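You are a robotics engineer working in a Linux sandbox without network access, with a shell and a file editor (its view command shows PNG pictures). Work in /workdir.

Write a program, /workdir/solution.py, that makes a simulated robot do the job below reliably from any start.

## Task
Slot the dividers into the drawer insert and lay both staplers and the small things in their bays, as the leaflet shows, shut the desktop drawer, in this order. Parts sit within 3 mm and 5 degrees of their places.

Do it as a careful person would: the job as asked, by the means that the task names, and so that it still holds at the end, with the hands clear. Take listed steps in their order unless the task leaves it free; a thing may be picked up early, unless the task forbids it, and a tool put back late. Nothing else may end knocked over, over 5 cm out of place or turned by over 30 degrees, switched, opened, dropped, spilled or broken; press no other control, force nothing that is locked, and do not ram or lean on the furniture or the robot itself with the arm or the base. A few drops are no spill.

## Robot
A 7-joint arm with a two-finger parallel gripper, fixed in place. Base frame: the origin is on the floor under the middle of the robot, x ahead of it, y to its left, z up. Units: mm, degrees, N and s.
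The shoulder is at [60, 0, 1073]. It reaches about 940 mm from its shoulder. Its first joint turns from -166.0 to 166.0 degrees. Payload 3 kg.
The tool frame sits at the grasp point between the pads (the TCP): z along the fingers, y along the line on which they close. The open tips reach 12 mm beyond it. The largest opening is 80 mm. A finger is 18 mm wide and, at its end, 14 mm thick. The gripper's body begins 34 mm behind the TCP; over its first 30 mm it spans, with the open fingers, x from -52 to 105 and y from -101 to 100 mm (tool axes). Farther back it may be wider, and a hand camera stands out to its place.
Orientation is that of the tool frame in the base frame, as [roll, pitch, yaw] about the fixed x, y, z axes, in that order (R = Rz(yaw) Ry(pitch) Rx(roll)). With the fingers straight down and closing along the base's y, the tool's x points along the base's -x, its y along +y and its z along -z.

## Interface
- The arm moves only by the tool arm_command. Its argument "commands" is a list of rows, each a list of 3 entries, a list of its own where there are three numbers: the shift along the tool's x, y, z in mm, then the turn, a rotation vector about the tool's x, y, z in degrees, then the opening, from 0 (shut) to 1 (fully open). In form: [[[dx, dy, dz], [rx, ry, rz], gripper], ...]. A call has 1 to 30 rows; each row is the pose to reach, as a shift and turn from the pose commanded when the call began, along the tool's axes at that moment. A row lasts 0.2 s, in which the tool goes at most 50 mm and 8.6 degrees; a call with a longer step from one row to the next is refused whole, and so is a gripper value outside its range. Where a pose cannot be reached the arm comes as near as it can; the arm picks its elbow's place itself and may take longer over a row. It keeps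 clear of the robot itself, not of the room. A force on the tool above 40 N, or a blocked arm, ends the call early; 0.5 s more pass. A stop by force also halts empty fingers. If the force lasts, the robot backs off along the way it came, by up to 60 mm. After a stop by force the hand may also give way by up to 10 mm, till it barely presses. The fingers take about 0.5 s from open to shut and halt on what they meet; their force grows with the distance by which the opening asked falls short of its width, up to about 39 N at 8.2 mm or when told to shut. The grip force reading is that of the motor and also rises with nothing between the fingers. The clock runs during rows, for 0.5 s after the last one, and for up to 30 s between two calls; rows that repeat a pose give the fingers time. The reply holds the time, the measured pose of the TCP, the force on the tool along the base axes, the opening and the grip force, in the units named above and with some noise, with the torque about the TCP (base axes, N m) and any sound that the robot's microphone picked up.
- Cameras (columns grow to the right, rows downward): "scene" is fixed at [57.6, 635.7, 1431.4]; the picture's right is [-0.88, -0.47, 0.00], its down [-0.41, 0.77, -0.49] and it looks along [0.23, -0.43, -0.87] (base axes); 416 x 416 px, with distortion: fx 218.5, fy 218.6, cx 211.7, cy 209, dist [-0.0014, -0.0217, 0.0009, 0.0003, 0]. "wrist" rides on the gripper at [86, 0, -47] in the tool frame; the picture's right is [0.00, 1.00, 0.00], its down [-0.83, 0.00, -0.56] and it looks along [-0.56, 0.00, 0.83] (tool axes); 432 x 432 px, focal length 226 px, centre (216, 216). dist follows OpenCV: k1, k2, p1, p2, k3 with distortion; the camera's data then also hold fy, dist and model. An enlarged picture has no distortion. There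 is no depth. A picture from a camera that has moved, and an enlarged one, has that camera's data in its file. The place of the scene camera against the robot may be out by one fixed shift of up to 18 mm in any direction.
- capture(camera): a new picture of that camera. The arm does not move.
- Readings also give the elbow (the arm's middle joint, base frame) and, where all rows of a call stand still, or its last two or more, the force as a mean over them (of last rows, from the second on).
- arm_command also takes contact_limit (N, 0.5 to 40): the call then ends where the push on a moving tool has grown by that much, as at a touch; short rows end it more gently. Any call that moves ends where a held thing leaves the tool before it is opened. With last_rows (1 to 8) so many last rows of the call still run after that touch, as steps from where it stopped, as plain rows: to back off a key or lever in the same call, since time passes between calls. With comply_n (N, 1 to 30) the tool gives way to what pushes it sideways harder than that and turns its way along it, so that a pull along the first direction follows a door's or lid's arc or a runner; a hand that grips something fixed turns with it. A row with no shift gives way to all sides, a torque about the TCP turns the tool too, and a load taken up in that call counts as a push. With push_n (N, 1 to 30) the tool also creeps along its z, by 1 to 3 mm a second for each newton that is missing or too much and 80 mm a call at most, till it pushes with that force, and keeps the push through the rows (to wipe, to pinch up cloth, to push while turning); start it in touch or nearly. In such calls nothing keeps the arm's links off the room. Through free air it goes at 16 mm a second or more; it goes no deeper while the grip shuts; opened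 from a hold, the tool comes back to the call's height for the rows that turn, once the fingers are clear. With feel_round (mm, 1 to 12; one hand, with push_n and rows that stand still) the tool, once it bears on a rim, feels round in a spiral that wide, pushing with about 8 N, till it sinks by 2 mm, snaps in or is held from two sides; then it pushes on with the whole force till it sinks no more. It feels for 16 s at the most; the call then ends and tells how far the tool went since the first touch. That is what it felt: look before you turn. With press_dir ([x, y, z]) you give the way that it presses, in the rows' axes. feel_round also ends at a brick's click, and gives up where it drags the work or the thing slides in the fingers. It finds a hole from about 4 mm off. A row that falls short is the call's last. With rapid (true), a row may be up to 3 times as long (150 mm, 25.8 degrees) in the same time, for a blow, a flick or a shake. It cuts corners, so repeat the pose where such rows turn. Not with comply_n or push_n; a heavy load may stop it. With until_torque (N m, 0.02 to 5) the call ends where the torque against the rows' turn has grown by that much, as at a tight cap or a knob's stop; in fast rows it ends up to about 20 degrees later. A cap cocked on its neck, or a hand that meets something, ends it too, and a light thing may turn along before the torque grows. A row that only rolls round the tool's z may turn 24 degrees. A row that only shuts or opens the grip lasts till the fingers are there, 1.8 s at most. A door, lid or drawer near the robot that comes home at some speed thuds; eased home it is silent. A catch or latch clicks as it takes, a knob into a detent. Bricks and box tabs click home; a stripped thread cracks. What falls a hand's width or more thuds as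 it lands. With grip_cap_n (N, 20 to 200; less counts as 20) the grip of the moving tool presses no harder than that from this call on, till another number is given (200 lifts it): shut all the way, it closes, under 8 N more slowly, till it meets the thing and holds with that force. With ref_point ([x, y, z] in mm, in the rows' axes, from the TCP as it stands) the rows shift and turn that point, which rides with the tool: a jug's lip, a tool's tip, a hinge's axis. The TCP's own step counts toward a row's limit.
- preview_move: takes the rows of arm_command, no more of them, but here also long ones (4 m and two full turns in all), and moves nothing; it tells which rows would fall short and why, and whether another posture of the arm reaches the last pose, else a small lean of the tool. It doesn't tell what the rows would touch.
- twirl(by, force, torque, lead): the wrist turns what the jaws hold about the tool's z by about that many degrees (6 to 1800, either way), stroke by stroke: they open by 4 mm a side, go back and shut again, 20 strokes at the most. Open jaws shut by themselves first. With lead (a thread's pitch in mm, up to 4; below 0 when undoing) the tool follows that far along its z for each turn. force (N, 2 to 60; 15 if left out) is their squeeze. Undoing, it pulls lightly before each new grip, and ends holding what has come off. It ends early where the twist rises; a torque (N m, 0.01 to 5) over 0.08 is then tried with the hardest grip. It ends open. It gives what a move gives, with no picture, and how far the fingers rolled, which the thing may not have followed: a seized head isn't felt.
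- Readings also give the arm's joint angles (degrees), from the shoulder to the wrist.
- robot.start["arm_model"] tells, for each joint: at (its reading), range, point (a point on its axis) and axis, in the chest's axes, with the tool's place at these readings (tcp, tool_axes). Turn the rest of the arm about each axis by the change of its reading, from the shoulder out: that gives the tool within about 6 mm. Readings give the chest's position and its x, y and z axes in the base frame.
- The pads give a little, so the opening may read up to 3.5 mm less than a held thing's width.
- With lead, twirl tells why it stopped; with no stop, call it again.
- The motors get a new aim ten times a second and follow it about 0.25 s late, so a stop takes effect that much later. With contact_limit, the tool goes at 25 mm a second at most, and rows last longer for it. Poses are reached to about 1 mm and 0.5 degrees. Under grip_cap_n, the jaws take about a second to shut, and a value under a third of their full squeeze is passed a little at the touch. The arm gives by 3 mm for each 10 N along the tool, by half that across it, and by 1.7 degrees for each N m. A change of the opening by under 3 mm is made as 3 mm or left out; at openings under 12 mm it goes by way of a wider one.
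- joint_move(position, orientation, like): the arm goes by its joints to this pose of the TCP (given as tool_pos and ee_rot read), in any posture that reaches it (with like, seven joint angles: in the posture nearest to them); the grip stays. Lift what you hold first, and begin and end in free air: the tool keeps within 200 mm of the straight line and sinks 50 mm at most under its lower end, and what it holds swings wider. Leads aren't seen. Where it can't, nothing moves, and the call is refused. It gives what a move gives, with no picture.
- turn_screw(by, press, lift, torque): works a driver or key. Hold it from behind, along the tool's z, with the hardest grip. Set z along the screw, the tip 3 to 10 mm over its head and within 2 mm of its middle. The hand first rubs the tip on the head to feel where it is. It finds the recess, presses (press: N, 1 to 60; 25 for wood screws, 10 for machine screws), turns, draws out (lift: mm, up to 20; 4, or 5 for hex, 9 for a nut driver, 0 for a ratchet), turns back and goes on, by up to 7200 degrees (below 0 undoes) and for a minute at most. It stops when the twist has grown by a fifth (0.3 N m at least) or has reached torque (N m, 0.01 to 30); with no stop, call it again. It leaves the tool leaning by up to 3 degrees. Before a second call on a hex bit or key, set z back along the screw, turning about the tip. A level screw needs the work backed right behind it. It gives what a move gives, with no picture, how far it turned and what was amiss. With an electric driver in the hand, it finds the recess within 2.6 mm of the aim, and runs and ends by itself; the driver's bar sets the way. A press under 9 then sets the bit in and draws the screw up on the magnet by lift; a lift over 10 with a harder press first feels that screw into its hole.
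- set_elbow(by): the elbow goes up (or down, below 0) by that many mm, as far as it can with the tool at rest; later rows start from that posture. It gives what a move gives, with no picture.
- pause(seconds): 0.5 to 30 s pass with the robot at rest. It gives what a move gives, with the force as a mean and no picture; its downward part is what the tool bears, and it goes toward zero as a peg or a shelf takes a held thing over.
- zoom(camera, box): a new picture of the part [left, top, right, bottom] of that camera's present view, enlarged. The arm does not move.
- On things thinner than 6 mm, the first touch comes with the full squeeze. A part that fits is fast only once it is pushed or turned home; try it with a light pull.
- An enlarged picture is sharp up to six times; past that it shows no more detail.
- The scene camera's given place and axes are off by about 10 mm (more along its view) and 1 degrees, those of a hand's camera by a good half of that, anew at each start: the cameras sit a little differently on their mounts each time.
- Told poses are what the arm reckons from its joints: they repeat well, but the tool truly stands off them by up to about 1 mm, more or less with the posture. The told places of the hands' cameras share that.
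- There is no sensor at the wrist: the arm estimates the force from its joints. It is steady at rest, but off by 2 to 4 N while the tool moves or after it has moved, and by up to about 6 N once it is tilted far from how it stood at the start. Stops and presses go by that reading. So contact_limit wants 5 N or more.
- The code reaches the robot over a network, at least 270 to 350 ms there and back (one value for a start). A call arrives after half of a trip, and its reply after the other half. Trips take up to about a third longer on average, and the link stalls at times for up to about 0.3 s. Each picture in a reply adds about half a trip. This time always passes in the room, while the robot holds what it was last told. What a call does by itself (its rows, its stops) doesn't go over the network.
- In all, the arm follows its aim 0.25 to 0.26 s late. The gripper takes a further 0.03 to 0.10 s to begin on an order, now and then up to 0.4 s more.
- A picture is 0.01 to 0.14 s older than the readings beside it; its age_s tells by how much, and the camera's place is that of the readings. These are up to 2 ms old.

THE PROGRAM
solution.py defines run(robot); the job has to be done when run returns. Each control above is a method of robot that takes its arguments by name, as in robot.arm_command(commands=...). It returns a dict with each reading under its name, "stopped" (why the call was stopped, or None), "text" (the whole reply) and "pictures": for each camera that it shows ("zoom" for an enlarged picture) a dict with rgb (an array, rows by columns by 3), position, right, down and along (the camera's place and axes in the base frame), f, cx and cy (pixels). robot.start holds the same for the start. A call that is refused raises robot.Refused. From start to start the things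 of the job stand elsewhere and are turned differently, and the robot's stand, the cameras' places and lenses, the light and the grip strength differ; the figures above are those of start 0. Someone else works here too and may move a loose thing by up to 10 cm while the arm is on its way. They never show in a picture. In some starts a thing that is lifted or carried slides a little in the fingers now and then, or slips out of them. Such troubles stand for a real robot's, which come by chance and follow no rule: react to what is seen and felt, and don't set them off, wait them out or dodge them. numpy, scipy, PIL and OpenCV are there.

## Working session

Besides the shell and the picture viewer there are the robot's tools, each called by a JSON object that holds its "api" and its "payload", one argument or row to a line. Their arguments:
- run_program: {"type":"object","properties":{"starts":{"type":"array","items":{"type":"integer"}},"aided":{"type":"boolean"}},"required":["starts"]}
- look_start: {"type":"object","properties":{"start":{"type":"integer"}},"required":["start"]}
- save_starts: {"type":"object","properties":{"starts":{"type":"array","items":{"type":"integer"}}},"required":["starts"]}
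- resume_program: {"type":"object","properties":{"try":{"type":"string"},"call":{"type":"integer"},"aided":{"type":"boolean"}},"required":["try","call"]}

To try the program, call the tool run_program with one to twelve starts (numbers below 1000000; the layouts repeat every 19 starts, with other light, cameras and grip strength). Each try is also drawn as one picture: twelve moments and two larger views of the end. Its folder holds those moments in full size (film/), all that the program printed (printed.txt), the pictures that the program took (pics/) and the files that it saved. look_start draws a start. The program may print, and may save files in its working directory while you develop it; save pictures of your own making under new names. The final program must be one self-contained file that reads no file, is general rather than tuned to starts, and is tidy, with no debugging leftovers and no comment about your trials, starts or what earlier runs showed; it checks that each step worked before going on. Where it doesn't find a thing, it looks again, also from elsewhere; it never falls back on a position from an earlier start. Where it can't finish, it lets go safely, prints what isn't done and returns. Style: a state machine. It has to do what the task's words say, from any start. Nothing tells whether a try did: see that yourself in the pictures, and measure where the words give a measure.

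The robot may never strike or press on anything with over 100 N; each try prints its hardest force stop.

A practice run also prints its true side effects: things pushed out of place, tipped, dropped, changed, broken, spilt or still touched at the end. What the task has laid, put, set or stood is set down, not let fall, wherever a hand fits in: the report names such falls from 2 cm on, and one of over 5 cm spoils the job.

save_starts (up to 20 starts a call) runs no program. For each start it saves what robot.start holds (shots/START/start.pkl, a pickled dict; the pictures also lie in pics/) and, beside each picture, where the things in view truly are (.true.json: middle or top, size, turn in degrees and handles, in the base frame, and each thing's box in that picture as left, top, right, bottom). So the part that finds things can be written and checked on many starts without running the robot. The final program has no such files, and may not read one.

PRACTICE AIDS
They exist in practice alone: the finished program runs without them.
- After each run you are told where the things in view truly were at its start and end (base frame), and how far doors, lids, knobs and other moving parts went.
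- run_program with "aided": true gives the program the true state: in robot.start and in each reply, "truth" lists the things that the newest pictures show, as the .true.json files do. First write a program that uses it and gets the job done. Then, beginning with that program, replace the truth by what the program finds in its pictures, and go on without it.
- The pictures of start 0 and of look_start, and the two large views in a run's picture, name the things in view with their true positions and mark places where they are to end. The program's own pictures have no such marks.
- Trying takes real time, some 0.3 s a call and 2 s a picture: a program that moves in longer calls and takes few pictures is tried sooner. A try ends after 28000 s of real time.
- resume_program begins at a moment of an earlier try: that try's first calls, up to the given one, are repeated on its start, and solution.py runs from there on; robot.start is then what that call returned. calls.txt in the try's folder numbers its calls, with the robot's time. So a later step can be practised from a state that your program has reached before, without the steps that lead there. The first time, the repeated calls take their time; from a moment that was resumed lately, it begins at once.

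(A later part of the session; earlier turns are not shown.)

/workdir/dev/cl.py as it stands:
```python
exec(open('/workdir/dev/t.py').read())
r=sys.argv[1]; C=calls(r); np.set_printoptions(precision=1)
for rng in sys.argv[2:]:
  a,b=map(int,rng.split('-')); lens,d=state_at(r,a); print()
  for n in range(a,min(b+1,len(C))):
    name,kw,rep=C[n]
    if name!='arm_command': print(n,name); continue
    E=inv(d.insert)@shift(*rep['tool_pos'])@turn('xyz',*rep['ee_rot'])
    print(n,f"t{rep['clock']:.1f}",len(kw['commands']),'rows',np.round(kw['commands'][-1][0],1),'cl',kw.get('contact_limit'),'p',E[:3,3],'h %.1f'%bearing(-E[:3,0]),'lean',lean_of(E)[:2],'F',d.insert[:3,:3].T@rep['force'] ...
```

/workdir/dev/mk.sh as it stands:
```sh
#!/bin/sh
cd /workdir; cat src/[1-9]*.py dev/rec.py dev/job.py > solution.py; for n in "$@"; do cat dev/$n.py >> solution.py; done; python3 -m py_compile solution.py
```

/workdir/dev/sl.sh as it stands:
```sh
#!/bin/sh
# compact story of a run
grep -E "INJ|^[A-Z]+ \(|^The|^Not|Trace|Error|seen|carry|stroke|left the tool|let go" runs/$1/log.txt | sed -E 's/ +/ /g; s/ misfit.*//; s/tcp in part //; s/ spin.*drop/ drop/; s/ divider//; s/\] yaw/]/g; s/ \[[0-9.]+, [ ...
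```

```bash
cd /workdir && cat src/45_looking.py
```

```text
# ---------------------------------------------------------------------------------------
# Keeping track of the desk
# ---------------------------------------------------------------------------------------

class Desk:
    """Where the furniture and the parts were last seen."""

    def __init__(self):
        self.drawer = self.unit = self.insert = self.rack = None
        self.parts = make_parts()
        self.slots = dict(zip(self.parts, RACK_SLOTS))
        self.racked = dict(self.slots)

    def part_boxes(self, parts):
        return np.array([part.pose @ part.box for part in parts if part.pose is not None]).reshape(-1, 4, 4)

    def furniture(self):
        return np.concatenate([self.drawer @ np.concatenate([DESK_BOXES, WALL_BOXES, LEAFLET_BOXES, DRAWER_BOXES]),
                               self.unit @ UNIT_BOXES, self.insert @ INSERT_BOXES])

    def obstacles(self, but):
        return np.concatenate([self.furniture(), NO_BOXES if self.rack is None else self.rack @ RACK_BOXES,
                               self.part_boxes(part for part in self.parts if part.name != but.name)])

    def screens(self, part):
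        boxes = self.obstacles(part)
        return boxes[tops(boxes) > FLOOR + 10]

    def lookalikes(self, part):
        if part.kind != "divider":
            return self.drawer @ LEAFLET_BOXES
        others = self.part_boxes(other for other in self.slots if other is not part)
        return np.concatenate([self.drawer @ PALE_BOXES, others])

    def holds(self, points, margin=0):
        """Whether the points lie over the part of the desk top that is in use."""
        return (abs(apply(inv(self.drawer), points)[..., :2] - (60, 20)) < np.array([560, 260]) - margin).all(-1)

    def in_drawer(self, frame):
        return frame is not None and (abs((inv(self.drawer) @ frame)[:2, 3]) < (INNER_X, INNER_Y)).all()

    def taken(self, part, frame):
        """Whether furniture or another divider is known to stand at frame."""
        errors = [inv(other.pose) @ frame for other in self.slots if other is not part and other.pose is not None]
        return (any(norm(error[[0, 2], 3]) < 3 and abs(error[1, 1]) > 0.99 for error in errors)
                or gaps(frame @ block(0.1, part.size[1] - 40, 26), self.drawer @ PALE_BOXES) < -0.5)

    def bears(self, part, frame):
        """Whether the part would rest on something at frame."""
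        return lowest(part, frame) < POST_TOP + 3 or gaps(frame @ part.box, self.obstacles(part)) < 3

    def liftable(self, part, frames):
        """Whether the part would lie clear of the hollows in and under the furniture."""
        return gaps(frames @ block(*part.size - (3 if part.kind == "divider" else 16)), self.furniture()) > -2.5

    def target(self, part):
        return self.insert @ part.place

    def vacant(self, part):
        """Whether the part's place is clear of parts that do not belong there."""
        strays = self.part_boxes(other for other in self.parts if other is not part and not other.placed)
        return gaps(shift(z=15) @ self.target(part) @ block(*part.size + (0, 0, 30)), strays) > -2

    def misfit(self, part):
        """Distance and angle between the part and its place."""
        errors = inv(self.target(part)) @ part.pose @ part.twins
        angles = angle_between(UP, errors[:, :3, 2]) if part.kind == "tape" else norm(rotvec(errors), axis=1)
        return norm(errors[0, :3, 3]), angles.min()

    def fits(self, part):
        """Whether the part is in its place; the more rounds it has taken, the less margin is asked for."""
        distance, angle = self.misfit(part)
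        return distance < min(1.6 + 0.2 * part.rounds, 2.7) and angle < min(2.6 + 0.3 * part.rounds, 4.5)


class Eyes:
    """Takes the wrist camera round and enters what it sees on the desk."""

    def __init__(self, arm, desk):
        self.arm, self.desk = arm, desk

    def station(self, position, heading, pitch):
        """Bring the camera to position, or as near to it as the arm reaches."""
        tool = shift(*position) @ down(heading, pitch) @ shift(*-CAMERA[:3, 3])
        outward = unit((tool[:3, 3] - SHOULDER) * (1, 1, 0))
        options = shift(*np.outer(outward, sorted(range(-400, 201, 10), key=abs))) @ tool
        free = within_reach(options)
        if self.desk.insert is not None:
            free &= gaps(options @ box(-110, 110, -110, 110, -260, 0), self.desk.furniture()) > 0
        if not free.any():
            raise Setback("the camera cannot be brought there")
        self.arm.travel(options[free.argmax()])

    def view(self, target=None, radius=0.0):
        view = self.arm.view(target, radius)
        mark_on_unit(view, self.desk.unit)
        return view

    def face(self, target, side, distance):
        """Look down at target at a slant, which keeps the glare off glossy tops."""
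        heading = azimuth(target) + side
        self.station(target - distance * down(heading, 30)[:3, 2], heading, 0)

    def circle_round(self, target, radius, sides=(-65, 0, 65)):
        views = []
        for side in sides if spin_of(self.arm.aim) < -40 else sides[::-1]:
            self.face(target, side, max(230, 1.8 * radius))
            views.append(self.view(target, radius))
        return views

    def spot_drawer(self):
        """A wide view of the open drawer, and its rough pose."""
        scene = self.arm.robot.capture(camera="scene")["pictures"]["scene"]
        towards = azimuth(spot_drawer(View(scene, Lens()))[0][:3, 3])
        for heading in (towards, 0, 45, -45, 90, -90):
            self.station(SHOULDER + apply(turn("z", heading), (370, 0, 185)), heading, -8)
            view = self.arm.view()
            drawer, score = spot_drawer(view)
            if score > 0.4:
                return view, drawer
        raise Setback("no open drawer is in sight")

    def survey(self):
        """Find the drawer, and learn the camera's colour cast and its true place on the hand."""
        self.arm.lens = Lens()
        wide, drawer = self.spot_drawer()
        white = apply(drawer, dict(DRAWER_PATTERN)["white"])
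        pixels = wide.project(white[wide.shows(white)])
        self.arm.lens.gains = 220 / np.array([np.median(sample(wide.rgb[..., i], pixels)) for i in range(3)])
        views, close = [wide], []
        for x, y, side, pitch in ((-110, 0, 0, -8), (0, 70, 260, -8), (110, 0, 180, -8), (0, -45, 90, -15)):
            self.station(apply(drawer, (x, y, 1000)), bearing(drawer[:3, 0]) + side, pitch)
            views.append(self.arm.view())
            close += [self.arm.view(apply(drawer, (half, 0, 780)), 120) for half in (-75, 75)]
        drawer = fit_edges(views, drawer_outline, drawer, (15, 15, 0, 0, 0, 4), (25, 14, 9, 5),
                           drawer @ FRONT_BOXES, (6, 6, 6, 0.05, 0.05, 0.05)).pose
        screens = drawer @ np.concatenate([FRONT_BOXES, UNIT_BOXES, INSERT_BOXES[5:]])
        fit = Fit(drawer)
        for group, reaches in ((views, (4, 3, 2, 1.5)), (close, (2, 1.5, 1.5))):
            fit = fit_edges(group, insert_outline, fit.pose, (5, 5, 0, 0, 0, 2), reaches, screens, (6, 6, 6, 1, 1, 1))
        if fit.support < 0.4:
            raise Setback("the insert does not show clearly")
        self.desk.drawer = self.desk.insert = fit.pose
        self.desk.unit = fit_edges(views, unit_outline, fit.pose, (3, 5, 0, 0, 0, 1), (6, 3, 2)).pose

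    def track_insert(self):
        """The insert lies loose in the drawer; the dividers that sit in it help to place it."""
        desk = self.desk
        seated = [apply(part.place, loop(-2, 2, -part.size[1] / 2, part.size[1] / 2, 18))
                  for part in desk.slots if part.placed]

        def outline(view, frame):
            return {**insert_outline(view, frame), **({"pale": np.concatenate(seated)} if seated else {})}

        self.station(apply(desk.insert, (0, -45, 1000)), bearing(desk.insert[:3, 1]), -15)
        views = [self.arm.view(apply(desk.insert, (half, 0, 780)), 120) for half in (-75, 75)]
        screens = np.concatenate([desk.drawer @ FRONT_BOXES, desk.insert @ INSERT_BOXES[5:], desk.part_boxes(desk.parts)])
        starts = [(desk.insert, 4)] + [(desk.insert @ shift(y=y), 9) for y in range(-40, 41, 4)]
        fit = max((fit_edges(views, outline, start, (4, 8, 0, 0, 0, 2), (reach, 3, 2, 1.5, 1.5), screens)
                   for start, reach in starts), key=lambda found: found.support * found.count)
        if fit.support < 0.3:
            raise Setback("the insert does not show clearly")
        desk.insert = fit.pose
        for part in desk.parts:
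            if part.placed:
                part.pose = desk.target(part)
        if norm(desk.insert[:2, 3] - desk.drawer[:2, 3]) > 4.5:
            desk.drawer = desk.insert
            desk.unit = fit_edges([self.arm.view()], unit_outline, desk.unit, (5, 5, 0, 0, 0, 2), (12, 6, 3, 2)).pose

    def track_rack(self):
        """Find the rack beside the drawer and the dividers that still stand in it."""
        desk = self.desk
        guess = desk.drawer @ shift(-280, -30) if desk.rack is None else desk.rack
        centres = itertools.chain([guess[:3, 3]], self.sightings(next(iter(desk.racked))))
        for x, y, _ in itertools.islice(centres, 4):
            views = self.circle_round(np.array([x, y, POST_TOP + 10]), 160)
            found = {} if desk.rack is None else self.standing(views, desk.rack)
            if len(found) < len(desk.racked):
                rack = spot_standing(views, desk.racked, pose(guess[:3, :3], (x, y, 0)),
                                     180 if desk.rack is None else 60, desk.drawer @ PALE_BOXES)
                found = max([found] + [self.standing(views, rack @ shift(36 * k)) for k in (0, 1, -1, 2, -2)], key=len)
            if found:
                break
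        desk.racked = {part: desk.slots[part] for part in found}
        for part, frame in found.items():
            part.pose = frame
            desk.rack = shift(*frame[:2, 3]) @ turn("z", bearing(frame[:3, 0])) @ shift(*-desk.slots[part][:2, 3])

    def standing(self, views, rack):
        """The poses of the dividers that show in their slots if the rack stands at this pose."""
        found, screens = {}, self.desk.drawer @ DRAWER_BOXES
        for part, slot in self.desk.racked.items():
            fit = fit_divider(part, views, rack @ slot, screens)
            if fit.support > 0.6 and recognise(part, views, fit.pose, screens) is not None:
                found[part] = fit.pose
        return found

    def sightings(self, part):
        """Places on the desk where the part's colour shows, from one wide view after another."""
        desk = self.desk
        side = -1 if part.kind == "divider" else 1
        spots = [apply(desk.drawer, (side * x, y, FLOOR))
                 for x, y in ((330, 0), (0, 0), (0, -190), (330, 170), (0, 200), (-330, 0))]
        for spot in spots if part.pose is None else [part.pose[:3, 3]] + spots:
            self.face(spot, 0, 380)
            found = blobs(self.view(), part, desk.lookalikes(part), spot[2] + 10)
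            yield from [place for place in found if desk.holds(place)][:2]

    def match(self, part, views, near):
        return Match(part, views, near, self.desk.screens(part), self.desk.lookalikes(part))

    def confirm(self, part, views, frame):
        """The part's pose if the views show it close to frame, else None."""
        desk = self.desk
        if part.kind == "divider" and part.placed:
            fit = fit_edges(views, part_outline(part), frame, (4, 0, 4, 2, 0, 2), (7, 4, 2, 1.5), desk.screens(part))
            return fit.pose if fit.support > 0.65 else None
        if part.kind == "divider":
            fit = fit_divider(part, views, frame, desk.screens(part))
            shown = fit.support > 0.65 and not desk.taken(part, fit.pose)
            return recognise(part, views, fit.pose, desk.screens(part)) if shown else None
        match = self.match(part, views, frame[:3, 3])
        frame = fit_thing(match, frame, desk.in_drawer(frame)).pose
        if part.kind == "tape":
            frame = frame @ turn("z", bearing((inv(frame) @ desk.insert)[:3, 0]))
        return frame if match.share(frame) > 0.55 else None

    def identify_thing(self, part, views, near):
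        """The thing's pose in these views, however it lies, or None."""
        spot = crossing(views, part, near, self.desk.lookalikes(part))
        return None if spot is None else self.confirm(part, views, self.match(part, views, spot).search(spot)[0])

    def identify_divider(self, part, views, near):
        """The divider's pose in these views, however it lies, or None."""
        desk = self.desk
        for frame in (part.pose, None if desk.rack is None else desk.rack @ desk.slots[part]):
            if frame is not None and norm(frame[:3, 3] - near) < 60:
                frame = self.confirm(part, views, frame)
                if frame is not None:
                    return frame
        match = self.match(part, views, near)
        frames = match.sweep(near)[:6]
        frames.append(match.levelled(shift(*frames[0][:3, 3]) @ turn("yz", 90, bearing(frames[0][:3, 1]) - 90)))
        for upright in shift(z=np.array([DESK_TOP, BASE_TOP, FLOOR, UNIT_TOP]) + 18):
            frames.append(spot_standing(views, {part: upright}, shift(*near[:2]), 92, desk.lookalikes(part)) @ upright)
        fits = [fit for fit in (fit_divider(part, views, frame, match.screens) for frame in frames)
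                if fit.support > (0.55 if desk.bears(part, fit.pose) else 0.9)
                and desk.holds(fit.pose[:3, 3]) and not desk.taken(part, fit.pose)]
        fits.sort(key=lambda fit: -fit.support * fit.count ** 0.3)
        frames = (recognise(part, views, fit.pose, match.screens) for fit in fits)
        return next((frame for frame in frames if frame is not None), None)

    def examine(self, part, near):
        """Look for the part from three sides, once more if it lies off the middle of the views."""
        identify = self.identify_divider if part.kind == "divider" else self.identify_thing
        for _ in range(2):
            frame = identify(part, self.circle_round(near, part.size[1] / 2 + 45), near)
            if frame is None:
                return False
            part.pose, off, near = frame, norm(frame[:3, 3] - near), frame[:3, 3]
            if off < 35:
                break
        return True

    def find(self, part):
        """Update the part's pose: where it is expected, else wherever its colour shows."""
        if part.kind == "divider" and self.desk.racked and not self.desk.in_drawer(part.pose):
            self.track_rack()
        return (part in self.desk.racked
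                or part.pose is not None and self.examine(part, part.pose[:3, 3])
                or any(self.examine(part, near) for near in self.sightings(part)))

    def still_there(self, part):
        """Whether the thing between the fingers lies as it was last seen."""
        return self.match(part, [self.arm.view()], part.pose[:3, 3]).share(part.pose) > 0.4
```

```bash
cd /workdir && python3 dev/cl.py 026_start59 80-117 | cut -c1-200; grep -c "did not go down" runs/02[3-6]*/log.txt | grep -v ":0"; grep -c "SLOT.*in the way" runs/02[3-6]*/log.txt | grep -v ":0"
```

```text
80 t161.3 2 rows [0.  0.3 4.7] cl None p [ 80.   25.1 913.1] h 90.0 lean [ 0.1 -0.1] F [-0.1  1.2 -0.5] w 4.1 
81 zoom
82 t162.8 1 rows [-0.  -0.  -4.8] cl None p [ 80.   24.9 917.5] h 90.0 lean [ 0.1 -0.1] F [-0.9  1.4 -0.2] w 4.1 
83 t165.0 6 rows [41.7 82.  -0.2] cl None p [ -2.6 -17.1 918.5] h 90.0 lean [-12.    0.1] F [-0.9  1.3  0.3] w 4.1 
84 t167.0 6 rows [-17.7  -0.1  83.1] cl None p [ -2.5 -16.7 832.8] h 90.0 lean [-12.1   0.2] F [-1.4  0.1  1.6] w 4.1 
85 t168.2 2 rows [-7.6 -0.1  2.4] cl None p [ -2.5 -10.1 828.6] h 90.0 lean [-12.1   0.2] F [-1.   1.   0.8] w 4.1 
86 t169.8 4 rows [-2.1 -0.1  9.7] cl 8.0 p [ -1.8  -9.9 818.9] h 90.0 lean [-12.1   0.2] F [-2.1  1.1  1.2] w 4.1 
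87 t171.0 2 rows [ 3.9 -0.   0.8] cl None p [ -2.2 -13.5 819.4] h 90.0 lean [-12.    0.2] F [-2.   3.1  0. ] w 4.1 
88 t172.7 4 rows [-1.5 -0.   6.8] cl 12 p [ -2.  -13.5 813.8] h 90.0 lean [-11.5   0.1] F [-2.7 -0.9  5. ] w 4.1 
89 t174.0 2 rows [-3.4 -0.   1.7] cl 12 p [ -2.2 -10.7 811.1] h 90.0 lean [-14.4   0.1] F [-0.7 -1.9  4.9] w 4.1 
90 t175.9 9 rows [-5.2  0.  19.3] cl 10 p [ -2.2  -9.6 804.7] h 90.0 lean [-14.8  -0. ] F [-0.8  0.3  0.3] w 4.1 stopped in row 6: the force on the tool chang
91 t177.6 4 rows [-2.9  0.   1.3] cl None p [ -2.1  -8.4 804.7] h 90.0 lean [-14.8  -0. ] F [-0.9 -2.3  5.1] w 4.1 
92 t179.4 5 rows [4.8 0.  1.3] cl None p [ -1.9 -12.6 804.4] h 90.0 lean [-15.  -0.] F [-2.  -0.   4.9] w 4.1 
93 t180.9 3 rows [-2.4 -0.  -0.6] cl None p [ -2.2 -10.9 804.5] h 89.9 lean [-14.9   0. ] F [-1.8 -2.7  5.3] w 4.1 
94 t182.4 7 rows [-3.4 -0.  12.6] cl 10 p [ -2.  -10.4 804.3] h 90.0 lean [-15.  -0.] F [-0.9  1.1  1.1] w 4.1 stopped in row 3: the force on the tool chang
95 t184.6 7 rows [  7.8   0.  -29. ] cl None p [ -2.4 -11.  834.2] h 90.0 lean [-15.  -0.] F [-1.8 -0.1 -0.1] w 4.1 
96 t186.5 5 rows [ 16.4   0.  -61.4] cl None p [ -2.3 -11.3 897.8] h 89.9 lean [-15.   0.] F [-2.2  0.5 -0.5] w 4.1 
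97 t188.3 5 rows [-27.2  -2.3 -43.5] cl None p [  0.1  26.8 932.8] h 89.9 lean [-15.   0.] F [-0.8 -0.1 -0.2] w 4.1 
98 zoom
99 zoom
100 t194.9 17 rows [-88.   12.8   1.9] cl None p [-12.4 111.6 907.8] h 0.8 lean [-0.4 14.9] F [-1.  -0.7  0.3] w 4.1 
101 t198.3 13 rows [-8.1 -0.1 30.5] cl 12 p [-11.5 112.  879.3] h 0.9 lean [-0.2 15.5] F [ 0.5 -0.6  4.8] w 4.1 
102 t200.6 12 rows [-6.2 -0.1 23.5] cl 12 p [-12.  111.4 871.3] h 0.9 lean [-0.  15.4] F [-0.8 -0.9  2. ] w 4.1 stopped in row 7: the force on the tool chang
103 t202.2 4 rows [ 12.   -0.1 -45. ] cl None p [-13.3 110.8 917.9] h 0.8 lean [-0.3 15. ] F [-0.4 -0.  -1.4] w 4.1 
104 t206.3 16 rows [-88.1 -85.2 -23.5] cl None p [ 79.2  26.3 917.7] h 90.2 lean [ 0. -0.] F [-2.4  0.2  0. ] w 4.1 
105 t207.5 2 rows [-0.2  0.2  5.5] cl None p [ 79.2  26.6 912.4] h 90.1 lean [ 0. -0.] F [-3.2 -0.4  0.7] w 4.1 
106 zoom
107 t209.0 1 rows [ 0.   0.  -5.6] cl None p [ 79.1  26.4 917.7] h 90.1 lean [ 0. -0.] F [-1.5  0.6 -0.2] w 4.1 
108 t211.0 6 rows [42.7 81.4 -0.1] cl None p [ -2.6 -16.1 918.2] h 90.3 lean [-11.7   0. ] F [-1.   0.3 -0.6] w 4.1 
109 t213.1 6 rows [-17.7  -0.1  84. ] cl None p [ -2.3 -16.2 832. ] h 90.3 lean [-12.   0.] F [-1.6  0.8  0.2] w 4.1 
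110 t214.4 2 rows [-7.6 -0.   2.4] cl None p [ -2.7  -9.6 827.7] h 90.3 lean [-12.   0.] F [-1.7 -0.1 -0.4] w 4.1 
111 t216.1 4 rows [-2.1 -0.1  9.7] cl 8.0 p [ -1.8  -8.7 817.9] h 90.3 lean [-12.   0.] F [-1.1  0.2  0.5] w 4.1 
112 t217.5 3 rows [ 3.9 -0.   0.8] cl None p [ -1.8 -13.1 818.3] h 90.3 lean [-11.9   0. ] F [0.2 0.9 0.8] w 4.1 
113 t219.1 4 rows [-1.4 -0.   6.8] cl 12 p [ -2.6 -13.  811.5] h 90.5 lean [-11.9  -0. ] F [-0.9  0.6  0.3] w 4.1 
114 t220.4 2 rows [-3.3 -0.   1.7] cl 12 p [ -2.4 -10.9 808.7] h 90.3 lean [-15.   -0.1] F [-2.6 -1.6  0.6] w 4.1 
115 t223.0 9 rows [-5.2 -0.  19.3] cl 10 p [ -2.6 -10.4 790.5] h 90.2 lean [-15.4  -0.2] F [-3.5 -1.   5. ] w 4.1 
116 t224.5 2 rows [-0.  0.  0.] cl None p [ -1.9 -10.6 789. ] h 90.3 lean [-15.   -0.2] F [-2.5 -0.9  0.8] w 11.8 
117 t226.8 7 rows [  0.   0. -30.] cl None p [ -2.3  -2.4 817.9] h 90.3 lean [-15.   -0.2] F [-1.7 -0.1 -1. ] w 11.8 
runs/024_start46/log.txt:1
runs/026_start59/log.txt:2
runs/023_start28/log.txt:24
```

```bash
cd /workdir && dev/mk.sh drop divonly && grep -n "PLAN red" runs/026_start74/log.txt | head -3
```

```text
114:[223 t441 cpu18] PLAN red stapler
129:[250 t498 cpu22] PLAN red stapler
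141:[272 t541 cpu27] PLAN red stapler
```

{"api": "run_program", "payload": {
  "starts": [64,65,66,67,69,70,71,73,75,55],
  "aided": true
}}

```text
start 64: the program ran to its end; ended at 877 s after 402 calls; force stops 0; side effects: none; picture: runs/027_start64/film.png
truly, at the start (base frame, mm): plain divider middle [154.0, 524.0, 766.0], turned -46.0 degrees; plain divider middle [204.0, 473.0, 766.0], turned -46.0 degrees; notched divider middle [229.0, 447.0, 766.0], turned -46.0 degrees; short divider middle [180.0, 500.0, 766.0], turned -46.0 degrees; red stapler middle [594.0, 177.0, 773.0], turned 135.0 degrees; blue stapler middle [694.0, 238.0, 773.0], turned -132.0 degrees; yellow staple refill middle [629.0, -39.0, 758.0], turned 27.0 degrees; green staple remover middle [746.0, 31.0, 762.0], turned -66.0 degrees; orange tape roll middle [803.0, 98.0, 755.0], turned -88.0 degrees; desktop drawer middle [393.0, 308.0, 777.0], slid to 200.0 (shut 0.0, open 200.0); divider rack middle [191.0, 486.0, 750.0], turned -46.0 degrees; drawer insert middle [429.0, 344.0, 776.0], turned -45.0 degrees
truly, at the end (base frame, mm): plain divider middle [378.0, 398.0, 781.0], turned -45.0 degrees; plain divider middle [427.0, 348.0, 781.0], turned 135.0 degrees; notched divider middle [477.0, 296.0, 781.0], turned -45.0 degrees; short divider middle [478.0, 295.0, 781.0], turned -136.0 degrees; red stapler middle [594.0, 177.0, 773.0], turned 135.0 degrees; blue stapler middle [694.0, 238.0, 773.0], turned -132.0 degrees; yellow staple refill middle [629.0, -39.0, 758.0], turned 27.0 degrees; green staple remover middle [746.0, 31.0, 762.0], turned -66.0 degrees; orange tape roll middle [803.0, 98.0, 755.0], turned -88.0 degrees; desktop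 drawer middle [393.0, 308.0, 777.0], slid to 200.0 (shut 0.0, open 200.0); drawer insert middle [429.0, 346.0, 776.0], turned -45.0 degrees; desktop drawer unit middle [576.0, 492.0, 792.0], turned -45.0 degrees; stationery board middle [651.0, 120.0, 744.0], turned -45.0 degrees; divider rack middle [191.0, 486.0, 750.0], turned -46.0 degrees
truly, parts that move: desktop drawer slides from 0 (shut) to 200 (open) mm: 200 at the start, 200 to 200 on the way, 200 at the end

start 65: the program ran to its end; ended at 750 s after 333 calls; force stops 0; side effects: none; picture: runs/027_start65/film.png
truly, at the start (base frame, mm): plain divider middle [245.0, 701.0, 766.0], turned -33.0 degrees; plain divider middle [305.0, 661.0, 766.0], turned -33.0 degrees; notched divider middle [335.0, 642.0, 766.0], turned -33.0 degrees; short divider middle [276.0, 682.0, 766.0], turned -33.0 degrees; red stapler middle [665.0, 318.0, 773.0], turned 135.0 degrees; blue stapler middle [716.0, 267.0, 773.0], turned 135.0 degrees; yellow staple refill middle [663.0, 149.0, 759.0], turned 80.0 degrees; green staple remover middle [860.0, 181.0, 757.0], turned -6.0 degrees; orange tape roll middle [836.0, 275.0, 757.0], turned -45.0 degrees; desktop drawer middle [464.0, 450.0, 777.0], slid to 200.0 (shut 0.0, open 200.0); drawer insert middle [500.0, 486.0, 776.0], turned -45.0 degrees; stationery board middle [721.0, 262.0, 744.0], turned -45.0 degrees
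truly, at the end (base frame, mm): plain divider middle [449.0, 535.0, 781.0], turned 135.0 degrees; plain divider middle [498.0, 485.0, 781.0], turned 135.0 degrees; notched divider middle [368.0, 623.0, 742.0], turned 148.0 degrees; short divider middle [273.0, 683.0, 766.0], turned -32.0 degrees; red stapler middle [665.0, 318.0, 773.0], turned 135.0 degrees; blue stapler middle [716.0, 267.0, 773.0], turned 135.0 degrees; yellow staple refill middle [663.0, 149.0, 759.0], turned 80.0 degrees; green staple remover middle [860.0, 181.0, 757.0], turned -6.0 degrees; orange tape roll middle [836.0, 275.0, 757.0], turned -45.0 degrees; desktop drawer middle [464.0, 450.0, 777.0], slid to 200.0 (shut 0.0, open 200.0); divider rack middle [288.0, 672.0, 750.0], turned -32.0 degrees; drawer insert middle [499.0, 484.0, 776.0], turned -45.0 degrees; desktop drawer unit middle [647.0, 633.0, 792.0], turned -45.0 degrees
truly, parts that move: desktop drawer slides from 0 (shut) to 200 (open) mm: 200 at the start, 200 to 200 on the way, 200 at the end

start 66: the program ran to its end; ended at 702 s after 340 calls; force stops 0; side effects: none; picture: runs/027_start66/film.png
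truly, at the start (base frame, mm): plain divider middle [192.0, 700.0, 766.0], turned -47.0 degrees; plain divider middle [241.0, 647.0, 766.0], turned -47.0 degrees; notched divider middle [265.0, 620.0, 766.0], turned -47.0 degrees; short divider middle [217.0, 674.0, 766.0], turned -47.0 degrees; red stapler middle [559.0, 283.0, 773.0], turned 135.0 degrees; blue stapler middle [610.0, 232.0, 773.0], turned 135.0 degrees; yellow staple refill middle [616.0, 54.0, 757.0], turned -30.0 degrees; green staple remover middle [736.0, 130.0, 757.0], turned 149.0 degrees; orange tape roll middle [730.0, 239.0, 757.0], turned -45.0 degrees; desktop drawer middle [358.0, 414.0, 777.0], slid to 200.0 (shut 0.0, open 200.0); drawer insert middle [394.0, 450.0, 776.0], turned -45.0 degrees; desktop drawer unit middle [541.0, 598.0, 792.0], turned -45.0 degrees; divider rack middle [228.0, 660.0, 750.0], turned -47.0 degrees; stationery board middle [615.0, 226.0, 744.0], turned -45.0 degrees
truly, at the end (base frame, mm): plain divider middle [343.0, 499.0, 781.0], turned -45.0 degrees; plain divider middle [392.0, 449.0, 781.0], turned -45.0 degrees; notched divider middle [443.0, 398.0, 781.0], turned -45.0 degrees; short divider middle [444.0, 397.0, 781.0], turned -135.0 degrees; red stapler middle [559.0, 283.0, 773.0], turned 135.0 degrees; blue stapler middle [610.0, 232.0, 773.0], turned 135.0 degrees; green staple remover middle [736.0, 130.0, 757.0], turned 149.0 degrees; orange tape roll middle [730.0, 239.0, 757.0], turned -45.0 degrees; desktop drawer middle [358.0, 414.0, 777.0], slid to 200.0 (shut 0.0, open 200.0); drawer insert middle [394.0, 448.0, 776.0], turned -45.0 degrees; stationery board middle [615.0, 226.0, 744.0], turned -45.0 degrees; desktop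 drawer unit middle [541.0, 598.0, 792.0], turned -45.0 degrees; divider rack middle [228.0, 660.0, 750.0], turned -47.0 degrees
truly, parts that move: desktop drawer slides from 0 (shut) to 200 (open) mm: 200 at the start, 200 to 200 on the way, 200 at the end

start 67: the program ran to its end; ended at 797 s after 376 calls; force stops 0; side effects: none; picture: runs/027_start67/film.png
truly, at the start (base frame, mm): plain divider middle [161.0, 672.0, 766.0], turned -48.0 degrees; plain divider middle [209.0, 619.0, 766.0], turned -48.0 degrees; notched divider middle [233.0, 592.0, 766.0], turned -48.0 degrees; short divider middle [186.0, 646.0, 766.0], turned -48.0 degrees; red stapler middle [559.0, 283.0, 773.0], turned 135.0 degrees; blue stapler middle [610.0, 232.0, 773.0], turned 135.0 degrees; yellow staple refill middle [632.0, 93.0, 759.0], turned 29.0 degrees; green staple remover middle [688.0, 194.0, 765.0], turned -125.0 degrees; orange tape roll middle [786.0, 156.0, 749.0], turned 4.0 degrees; desktop drawer middle [358.0, 414.0, 777.0], slid to 200.0 (shut 0.0, open 200.0); stationery board middle [615.0, 226.0, 744.0], turned -45.0 degrees
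truly, at the end (base frame, mm): plain divider middle [341.0, 501.0, 781.0], turned 135.0 degrees; plain divider middle [390.0, 452.0, 781.0], turned -45.0 degrees; notched divider middle [442.0, 402.0, 781.0], turned -45.0 degrees; short divider middle [443.0, 401.0, 781.0], turned -135.0 degrees; red stapler middle [559.0, 283.0, 773.0], turned 135.0 degrees; desktop drawer middle [358.0, 414.0, 777.0], slid to 200.0 (shut 0.0, open 200.0); drawer insert middle [392.0, 451.0, 776.0], turned -45.0 degrees; desktop drawer unit middle [541.0, 598.0, 792.0], turned -45.0 degrees; stationery board middle [615.0, 226.0, 744.0], turned -45.0 degrees; divider rack middle [197.0, 632.0, 750.0], turned -48.0 degrees
truly, parts that move: desktop drawer slides from 0 (shut) to 200 (open) mm: 200 at the start, 200 to 200 on the way, 200 at the end

start 69: the program ran to its end; ended at 809 s after 389 calls; force stops 0; side effects: none; picture: runs/027_start69/film.png
truly, at the start (base frame, mm): plain divider middle [212.0, 732.0, 766.0], turned -52.0 degrees; plain divider middle [256.0, 675.0, 766.0], turned -52.0 degrees; notched divider middle [278.0, 646.0, 766.0], turned -52.0 degrees; short divider middle [236.0, 704.0, 766.0], turned -52.0 degrees; red stapler middle [594.0, 318.0, 773.0], turned 135.0 degrees; blue stapler middle [593.0, 221.0, 773.0], turned -39.0 degrees; yellow staple refill middle [678.0, 176.0, 759.0], turned 47.0 degrees; green staple remover middle [753.0, 277.0, 765.0], turned -70.0 degrees; orange tape roll middle [773.0, 191.0, 754.0], turned -130.0 degrees; desktop drawer middle [393.0, 450.0, 777.0], slid to 200.0 (shut 0.0, open 200.0); stationery board middle [650.0, 262.0, 744.0], turned -45.0 degrees; drawer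 insert middle [429.0, 486.0, 776.0], turned -45.0 degrees
truly, at the end (base frame, mm): plain divider middle [378.0, 538.0, 781.0], turned 136.0 degrees; plain divider middle [428.0, 489.0, 781.0], turned -44.0 degrees; notched divider middle [479.0, 438.0, 781.0], turned -44.0 degrees; short divider middle [480.0, 437.0, 781.0], turned -134.0 degrees; red stapler middle [594.0, 318.0, 773.0], turned 135.0 degrees; desktop drawer middle [393.0, 450.0, 777.0], slid to 199.9 (shut 0.0, open 200.0); drawer insert middle [429.0, 487.0, 776.0], turned -44.0 degrees; desktop drawer unit middle [576.0, 633.0, 792.0], turned -45.0 degrees; stationery board middle [650.0, 262.0, 744.0], turned -45.0 degrees; divider rack middle [240.0, 649.0, 750.0], turned -62.0 degrees
truly, parts that move: desktop drawer slides from 0 (shut) to 200 (open) mm: 200 at the start, 199.9 to 200 on the way, 199.9 at the end

start 70: the program ran to its end; ended at 562 s after 275 calls; force stops 0; side effects: none; picture: runs/027_start70/film.png
truly, at the start (base frame, mm): plain divider middle [199.0, 584.0, 766.0], turned -34.0 degrees; plain divider middle [258.0, 544.0, 766.0], turned -34.0 degrees; notched divider middle [288.0, 524.0, 766.0], turned -34.0 degrees; short divider middle [229.0, 565.0, 766.0], turned -34.0 degrees; red stapler middle [629.0, 212.0, 773.0], turned 135.0 degrees; blue stapler middle [708.0, 188.0, 773.0], turned 152.0 degrees; yellow staple refill middle [680.0, 7.0, 759.0], turned -44.0 degrees; green staple remover middle [739.0, 107.0, 765.0], turned -45.0 degrees; orange tape roll middle [844.0, 94.0, 749.0], turned -174.0 degrees; desktop drawer middle [428.0, 344.0, 777.0], slid to 200.0 (shut 0.0, open 200.0); drawer insert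 middle [464.0, 380.0, 776.0], turned -45.0 degrees; desktop drawer unit middle [612.0, 527.0, 792.0], turned -45.0 degrees; divider rack middle [243.0, 554.0, 750.0], turned -34.0 degrees
truly, at the end (base frame, mm): plain divider middle [414.0, 431.0, 781.0], turned -45.0 degrees; plain divider middle [463.0, 381.0, 781.0], turned -45.0 degrees; notched divider middle [513.0, 330.0, 781.0], turned -45.0 degrees; short divider middle [515.0, 329.0, 781.0], turned -135.0 degrees; red stapler middle [629.0, 212.0, 773.0], turned 135.0 degrees; blue stapler middle [708.0, 188.0, 773.0], turned 152.0 degrees; yellow staple refill middle [680.0, 7.0, 759.0], turned -44.0 degrees; green staple remover middle [739.0, 107.0, 765.0], turned -45.0 degrees; orange tape roll middle [844.0, 94.0, 749.0], turned -174.0 degrees; desktop drawer middle [428.0, 344.0, 777.0], slid to 200.0 (shut 0.0, open 200.0); drawer insert middle [465.0, 380.0, 776.0], turned -45.0 degrees; desktop drawer unit middle [612.0, 527.0, 792.0], turned -45.0 degrees; stationery board middle [686.0, 156.0, 744.0], turned -45.0 degrees; divider rack middle [243.0, 554.0, 750.0], turned -34.0 degrees
truly, parts that move: desktop drawer slides from 0 (shut) to 200 (open) mm: 200 at the start, 200 to 200 on the way, 200 at the end

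start 71: the program ran to its end; ended at 1224 s after 588 calls; force stops 0; side effects: divider notched on the floor; picture: runs/027_start71/film.png
truly, at the start (base frame, mm): plain divider middle [175.0, 700.0, 766.0], turned -54.0 degrees; plain divider middle [218.0, 642.0, 766.0], turned -54.0 degrees; notched divider middle [239.0, 613.0, 766.0], turned -54.0 degrees; short divider middle [197.0, 672.0, 766.0], turned -54.0 degrees; red stapler middle [753.0, 391.0, 773.0], turned 105.0 degrees; blue stapler middle [631.0, 246.0, 773.0], turned -47.0 degrees; yellow staple refill middle [720.0, 211.0, 759.0], turned -15.0 degrees; green staple remover middle [781.0, 179.0, 757.0], turned -45.0 degrees; orange tape roll middle [801.0, 288.0, 757.0], turned -122.0 degrees; desktop drawer middle [428.0, 485.0, 777.0], slid to 200.0 (shut 0.0, open 200.0); drawer insert middle [465.0, 521.0, 776.0], turned -45.0 degrees
truly, at the end (base frame, mm): plain divider middle [415.0, 575.0, 781.0], turned -45.0 degrees; plain divider middle [289.0, 698.0, 750.0], turned 33.0 degrees; notched divider middle [81.0, 269.0, 2.0], turned -74.0 degrees; short divider middle [192.0, 670.0, 766.0], turned -53.0 degrees; red stapler middle [753.0, 391.0, 773.0], turned 105.0 degrees; blue stapler middle [631.0, 246.0, 773.0], turned -47.0 degrees; yellow staple refill middle [720.0, 211.0, 759.0], turned -15.0 degrees; green staple remover middle [781.0, 179.0, 757.0], turned -45.0 degrees; orange tape roll middle [801.0, 288.0, 757.0], turned -122.0 degrees; desktop drawer middle [429.0, 485.0, 777.0], slid to 199.7 (shut 0.0, open 200.0); stationery board middle [693.0, 300.0, 744.0], turned -45.0 degrees; drawer insert middle [465.0, 524.0, 776.0],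 turned -45.0 degrees
truly, parts that move: desktop drawer slides from 0 (shut) to 200 (open) mm: 200 at the start, 199.7 to 200 on the way, 199.7 at the end

start 73: the program ran to its end; ended at 1009 s after 456 calls; force stops 0; side effects: none; picture: runs/027_start73/film.png
truly, at the start (base frame, mm): plain divider middle [184.0, 627.0, 766.0], turned -54.0 degrees; plain divider middle [226.0, 568.0, 766.0], turned -54.0 degrees; notched divider middle [247.0, 539.0, 766.0], turned -54.0 degrees; short divider middle [206.0, 598.0, 766.0], turned -54.0 degrees; red stapler middle [594.0, 248.0, 773.0], turned 135.0 degrees; blue stapler middle [645.0, 197.0, 773.0], turned 135.0 degrees; yellow staple refill middle [608.0, 44.0, 756.0], turned -128.0 degrees; green staple remover middle [746.0, 103.0, 763.0], turned -98.0 degrees; orange tape roll middle [765.0, 204.0, 757.0], turned -45.0 degrees; desktop drawer middle [393.0, 379.0, 777.0], slid to 200.0 (shut 0.0, open 200.0); divider rack middle [216.0, 583.0, 750.0], turned -54.0 degrees; drawer insert middle [429.0, 415.0, 776.0], turned -45.0 degrees
truly, at the end (base frame, mm): plain divider middle [379.0, 467.0, 781.0], turned -45.0 degrees; plain divider middle [429.0, 417.0, 781.0], turned -45.0 degrees; notched divider middle [479.0, 366.0, 781.0], turned -45.0 degrees; short divider middle [480.0, 365.0, 781.0], turned -135.0 degrees; red stapler middle [594.0, 248.0, 773.0], turned 135.0 degrees; blue stapler middle [645.0, 197.0, 773.0], turned 135.0 degrees; green staple remover middle [746.0, 103.0, 763.0], turned -98.0 degrees; orange tape roll middle [765.0, 204.0, 757.0], turned -45.0 degrees; desktop drawer middle [393.0, 379.0, 777.0], slid to 200.0 (shut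 0.0, open 200.0); drawer insert middle [430.0, 415.0, 776.0], turned -45.0 degrees; stationery board middle [651.0, 191.0, 744.0], turned -45.0 degrees; desktop drawer unit middle [576.0, 562.0, 792.0], turned -45.0 degrees; divider rack middle [209.0, 538.0, 750.0], turned -68.0 degrees
truly, parts that move: desktop drawer slides from 0 (shut) to 200 (open) mm: 200 at the start, 200 to 200 on the way, 200 at the end

start 75: the program ran to its end; ended at 695 s after 338 calls; force stops 0; side effects: none; picture: runs/027_start75/film.png
truly, at the start (base frame, mm): plain divider middle [163.0, 617.0, 766.0], turned -51.0 degrees; plain divider middle [208.0, 561.0, 766.0], turned -51.0 degrees; notched divider middle [231.0, 533.0, 766.0], turned -51.0 degrees; short divider middle [187.0, 590.0, 766.0], turned -51.0 degrees; red stapler middle [594.0, 248.0, 773.0], turned 135.0 degrees; blue stapler middle [567.0, 112.0, 773.0], turned -64.0 degrees; yellow staple refill middle [679.0, 209.0, 759.0], turned 46.0 degrees; green staple remover middle [742.0, 59.0, 757.0], turned 146.0 degrees; orange tape roll middle [765.0, 204.0, 757.0], turned -45.0 degrees; desktop drawer middle [393.0, 379.0, 777.0], slid to 200.0 (shut 0.0, open 200.0); drawer insert middle [429.0, 415.0, 776.0], turned -45.0 degrees; stationery board middle [651.0, 191.0, 744.0], turned -45.0 degrees
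truly, at the end (base frame, mm): plain divider middle [378.0, 468.0, 781.0], turned -45.0 degrees; plain divider middle [426.0, 417.0, 781.0], turned -45.0 degrees; notched divider middle [477.0, 366.0, 781.0], turned -45.0 degrees; short divider middle [477.0, 365.0, 781.0], turned -135.0 degrees; red stapler middle [594.0, 248.0, 773.0], turned 135.0 degrees; blue stapler middle [567.0, 112.0, 773.0], turned -64.0 degrees; yellow staple refill middle [679.0, 209.0, 759.0], turned 46.0 degrees; green staple remover middle [742.0, 59.0, 757.0], turned 146.0 degrees; orange tape roll middle [765.0, 204.0, 757.0], turned -45.0 degrees; desktop drawer middle [393.0, 379.0, 777.0], slid to 200.0 (shut 0.0, open 200.0); drawer insert middle [428.0, 416.0, 776.0], turned -45.0 degrees; stationery board middle [651.0, 191.0, 744.0], turned -45.0 degrees; desktop drawer unit middle [576.0, 562.0, 792.0], turned -45.0 degrees; divider rack middle [196.0, 577.0, 750.0], turned -51.0 degrees
truly, parts that move: desktop drawer slides from 0 (shut) to 200 (open) mm: 200 at the start, 200 to 200 on the way, 200 at the end

start 55: the program ran to its end; ended at 843 s after 399 calls; force stops 0; side effects: none; picture: runs/027_start55/film.png
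truly, at the start (base frame, mm): plain divider middle [246.0, 697.0, 766.0], turned -32.0 degrees; plain divider middle [307.0, 659.0, 766.0], turned -32.0 degrees; notched divider middle [338.0, 640.0, 766.0], turned -32.0 degrees; short divider middle [278.0, 680.0, 766.0], turned -32.0 degrees; red stapler middle [665.0, 318.0, 773.0], turned 135.0 degrees; blue stapler middle [736.0, 299.0, 773.0], turned -34.0 degrees; yellow staple refill middle [714.0, 107.0, 759.0], turned 47.0 degrees; green staple remover middle [771.0, 191.0, 765.0], turned -39.0 degrees; orange tape roll middle [836.0, 274.0, 757.0], turned -45.0 degrees; desktop drawer middle [464.0, 450.0, 777.0], slid to 200.0 (shut 0.0, open 200.0); drawer insert middle [500.0, 486.0, 776.0], turned -45.0 degrees; stationery board middle [721.0, 262.0, 744.0], turned -45.0 degrees
truly, at the end (base frame, mm): plain divider middle [450.0, 538.0, 781.0], turned 135.0 degrees; plain divider middle [499.0, 488.0, 781.0], turned -45.0 degrees; notched divider middle [280.0, 538.0, 742.0], turned 115.0 degrees; short divider middle [270.0, 695.0, 766.0], turned -37.0 degrees; blue stapler middle [736.0, 299.0, 773.0], turned -34.0 degrees; orange tape roll middle [836.0, 274.0, 757.0], turned -45.0 degrees; desktop drawer middle [464.0, 450.0, 777.0], slid to 200.0 (shut 0.0, open 200.0); drawer insert middle [500.0, 486.0, 776.0], turned -45.0 degrees; divider rack middle [283.0, 683.0, 750.0], turned -38.0 degrees; desktop drawer unit middle [647.0, 633.0, 792.0], turned -45.0 degrees
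truly, parts that move: desktop drawer slides from 0 (shut) to 200 (open) mm: 200 at the start, 200 to 200 on the way, 200 at the end
```

```bash
cd /workdir; python3 dev/ev.py 027 | grep -v "SQUARE.*left the fingers" | sed -E 's/ [0-9]{3}\.[0-9]//g' | cut -c1-130; grep -c INJECTED runs/027*/log.txt | tr '\n' ' '; echo; dev/sl.sh 027_start65 | tail -32
```

```text
027_start55 t842 FAIL 1.1 0.7 | takes 6 nudges 9 thuds 1
      The notched divider does not get into its place.
      Not done: the notched divider is not in its place; the short divider is not in its place; the red stapler is n
027_start64 t876 OK 0.8 0.8 0.9 1.0 | takes 12 nudges 0 thuds 0
      Not done: the red stapler is not in its place; the blue stapler is not in its place; the orange tape roll is n
027_start65 t750 FAIL 1.1 0.6 | takes 8 nudges 1 thuds 1
      The notched divider leaves no room for the fingers.
      Not done: the notched divider is not in its place; the short divider is not in its place; the red stapler is n
027_start66 t702 OK 0.2 0.7 0.8 0.8 | takes 9 nudges 1 thuds 1
      TAKE (short divider): it left the fingers
      Not done: the red stapler is not in its place; the blue stapler is not in its place; the orange tape roll is n
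027_start67 t796 OK 0.6 0.7 0.1 0.1 | takes 11 nudges 0 thuds 0
      TAKE (second plain divider): it left the fingers
      Not done: the red stapler is not in its place; the blue stapler is not in its place; the orange tape roll is n
027_start69 t808 OK 0.7 0.7 0.0 0.1 | takes 11 nudges 0 thuds 0
      TAKE (first plain divider): it hangs askew in the fingers
      TAKE (short divider): it hangs askew in the fingers
      Not done: the red stapler is not in its place; the blue stapler is not in its place; the orange tape roll is n
027_start70 t561 OK 0.4 0.7 1.3 0.3 | takes 8 nudges 0 thuds 0
      TAKE (second plain divider): it left the fingers
      TAKE (notched divider): it left the fingers
      Not done: the red stapler is not in its place; the blue stapler is not in its place; the orange tape roll is n
027_start71 t1224 FAIL 0.9 69.4 | takes 6 nudges 8 thuds 2
      SLOT (first plain divider): the divider did not go down its slots
      TAKE (second plain divider): something was in the way
      The second plain divider does not get into its place.
      The notched divider is nowhere in sight.
      The second plain divider does not get into its place.
      The notched divider is nowhere in sight.
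      The second plain divider does not get into its place.
      The notched divider is nowhere in sight.
      Not done: the second plain divider is not in its place; the notched divider is not in its place; the short div
027_start73 t1008 OK 1.0 0.7 0.7 0.8 | takes 10 nudges 1 thuds 0
      TAKE (second plain divider): it hangs askew in the fingers
      Not done: the red stapler is not in its place; the blue stapler is not in its place; the orange tape roll is n
027_start75 t695 OK 0.8 0.7 0.1 1.1 | takes 9 nudges 1 thuds 1
      TAKE (second plain divider): it left the fingers
      TAKE (short divider): it left the fingers
      Not done: the red stapler is not in its place; the blue stapler is not in its place; the orange tape roll is n
runs/027_start55/log.txt:3 runs/027_start64/log.txt:4 runs/027_start65/log.txt:2 runs/027_start66/log.txt:4 runs/027_start67/log.txt:4 runs/027_start69/log.txt:4 runs/027_start70/log.txt:4 runs/027_start71/log.txt:2 runs/027_start73/log.txt:4 runs/027_start75/log.txt:4 
 seen [ -0.5 99.6 846. ] 90.7 tilt 90.0 | TRUE [ -2.1 100.6 846. ] -90.1 tilt 90
 carry final True [ 0. -11. 17.] depth 13.0 open 35.9 w 4.0 lean 40 -> 10 drop 0
 let go at [-71.7 0.2 781. ]
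 seen [-71.3 -2.1 781. ] 0.0 tilt 0.0 | TRUE [-73. -1.1 781. ] 179.9 tilt 0
 seen [-262.3 -12.3 766.1] 11.9 tilt 0.2 | TRUE [-264. -11.9 766. ] 11.9 tilt 0
 carry final True [-0. 11.2 10.3] depth 20.0 open 12.0 w 4.0 lean 15 -> 15 drop 0
 INJECTED drop at [-264.4 -1.6 838.6] -78.3 tilt 165.2
SQUARE (second plain): it left the fingers
 seen [-262.6 -12.2 766.1] 12.2 tilt 0.2 | TRUE [-264.7 -12.6 766. ] 11.9 tilt 0
 carry final True [-0. 11.2 10.3] depth 20.0 open 12.0 w 4.0 lean 15 -> 15 drop 0
 >> 171 stopped in row 6: the held thing left the tool; the commanded pose is now the measured one
SQUARE (second plain): it left the fingers
 seen [-249.6 -1.3 762. ] 12.4 tilt 90.0 | TRUE [-250.5 -1.3 762. ] -29.1 tilt 90
 stroke True [-249.6 -1.3 776. ] 12.4 tilt 180.0 -> [-225.5 -110.7 776. ] 12.4 tilt 180.0 7
 seen [-231.4 -87.3 757.9] 12.7 tilt 89.7 | TRUE [-232.3 -87.6 758. ] 102.9 tilt 90
 carry final False [ 10.9 -79.9 0. ] depth 3.0 open 52.0 w 36.0 lean 20 -> 10 drop 2
 let go at [ -0.1 102.7 847.2]
 seen [ 1.2 99. 844.8] -90.2 tilt 86.2 | TRUE [ -0.6 100.6 846. ] 89.9 tilt 90
 carry final True [ 0. -9.4 17. ] depth 13.0 open 35.9 w 4.0 lean 44 -> 15 drop 0
 let go at [ -1.6 0.6 781.1]
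 seen [ -0.9 -2.1 781. ] 0.0 tilt 0.0 | TRUE [ -2.3 -1.2 781. ] 179.9 tilt 0
 seen [-228.5 -4.8 766.7] 12.7 tilt 0.2 | TRUE [-230. -4.9 766. ] 12.9 tilt 0
 carry final True [ 0. 11.2 10.3] depth 20.0 open 20.0 w 4.0 lean 15 -> 15 drop 0
 >> 302 stopped in row 4: the held thing left the tool; the commanded pose is now the measured one
SQUARE (notched): it left the fingers
 seen [-189.6 4.7 742. ] 13.3 tilt 90.0 | TRUE [-191.8 4.9 742. ] -167.1 tilt 90
The notched leaves no room for the fingers.
 seen [-189.9 4.7 742. ] 13.2 tilt 90.0 | TRUE [-191.8 4.9 742. ] -167.1 tilt 90
The notched leaves no room for the fingers.
 seen [-189.9 4.7 742. ] 13.2 tilt 90.0 | TRUE [-191.8 4.9 742. ] -167.1 tilt 90
The notched leaves no room for the fingers.
Not done: the notched is not in its place; the short divider is not in its place; the red stapler is not in its place; the blue st
```

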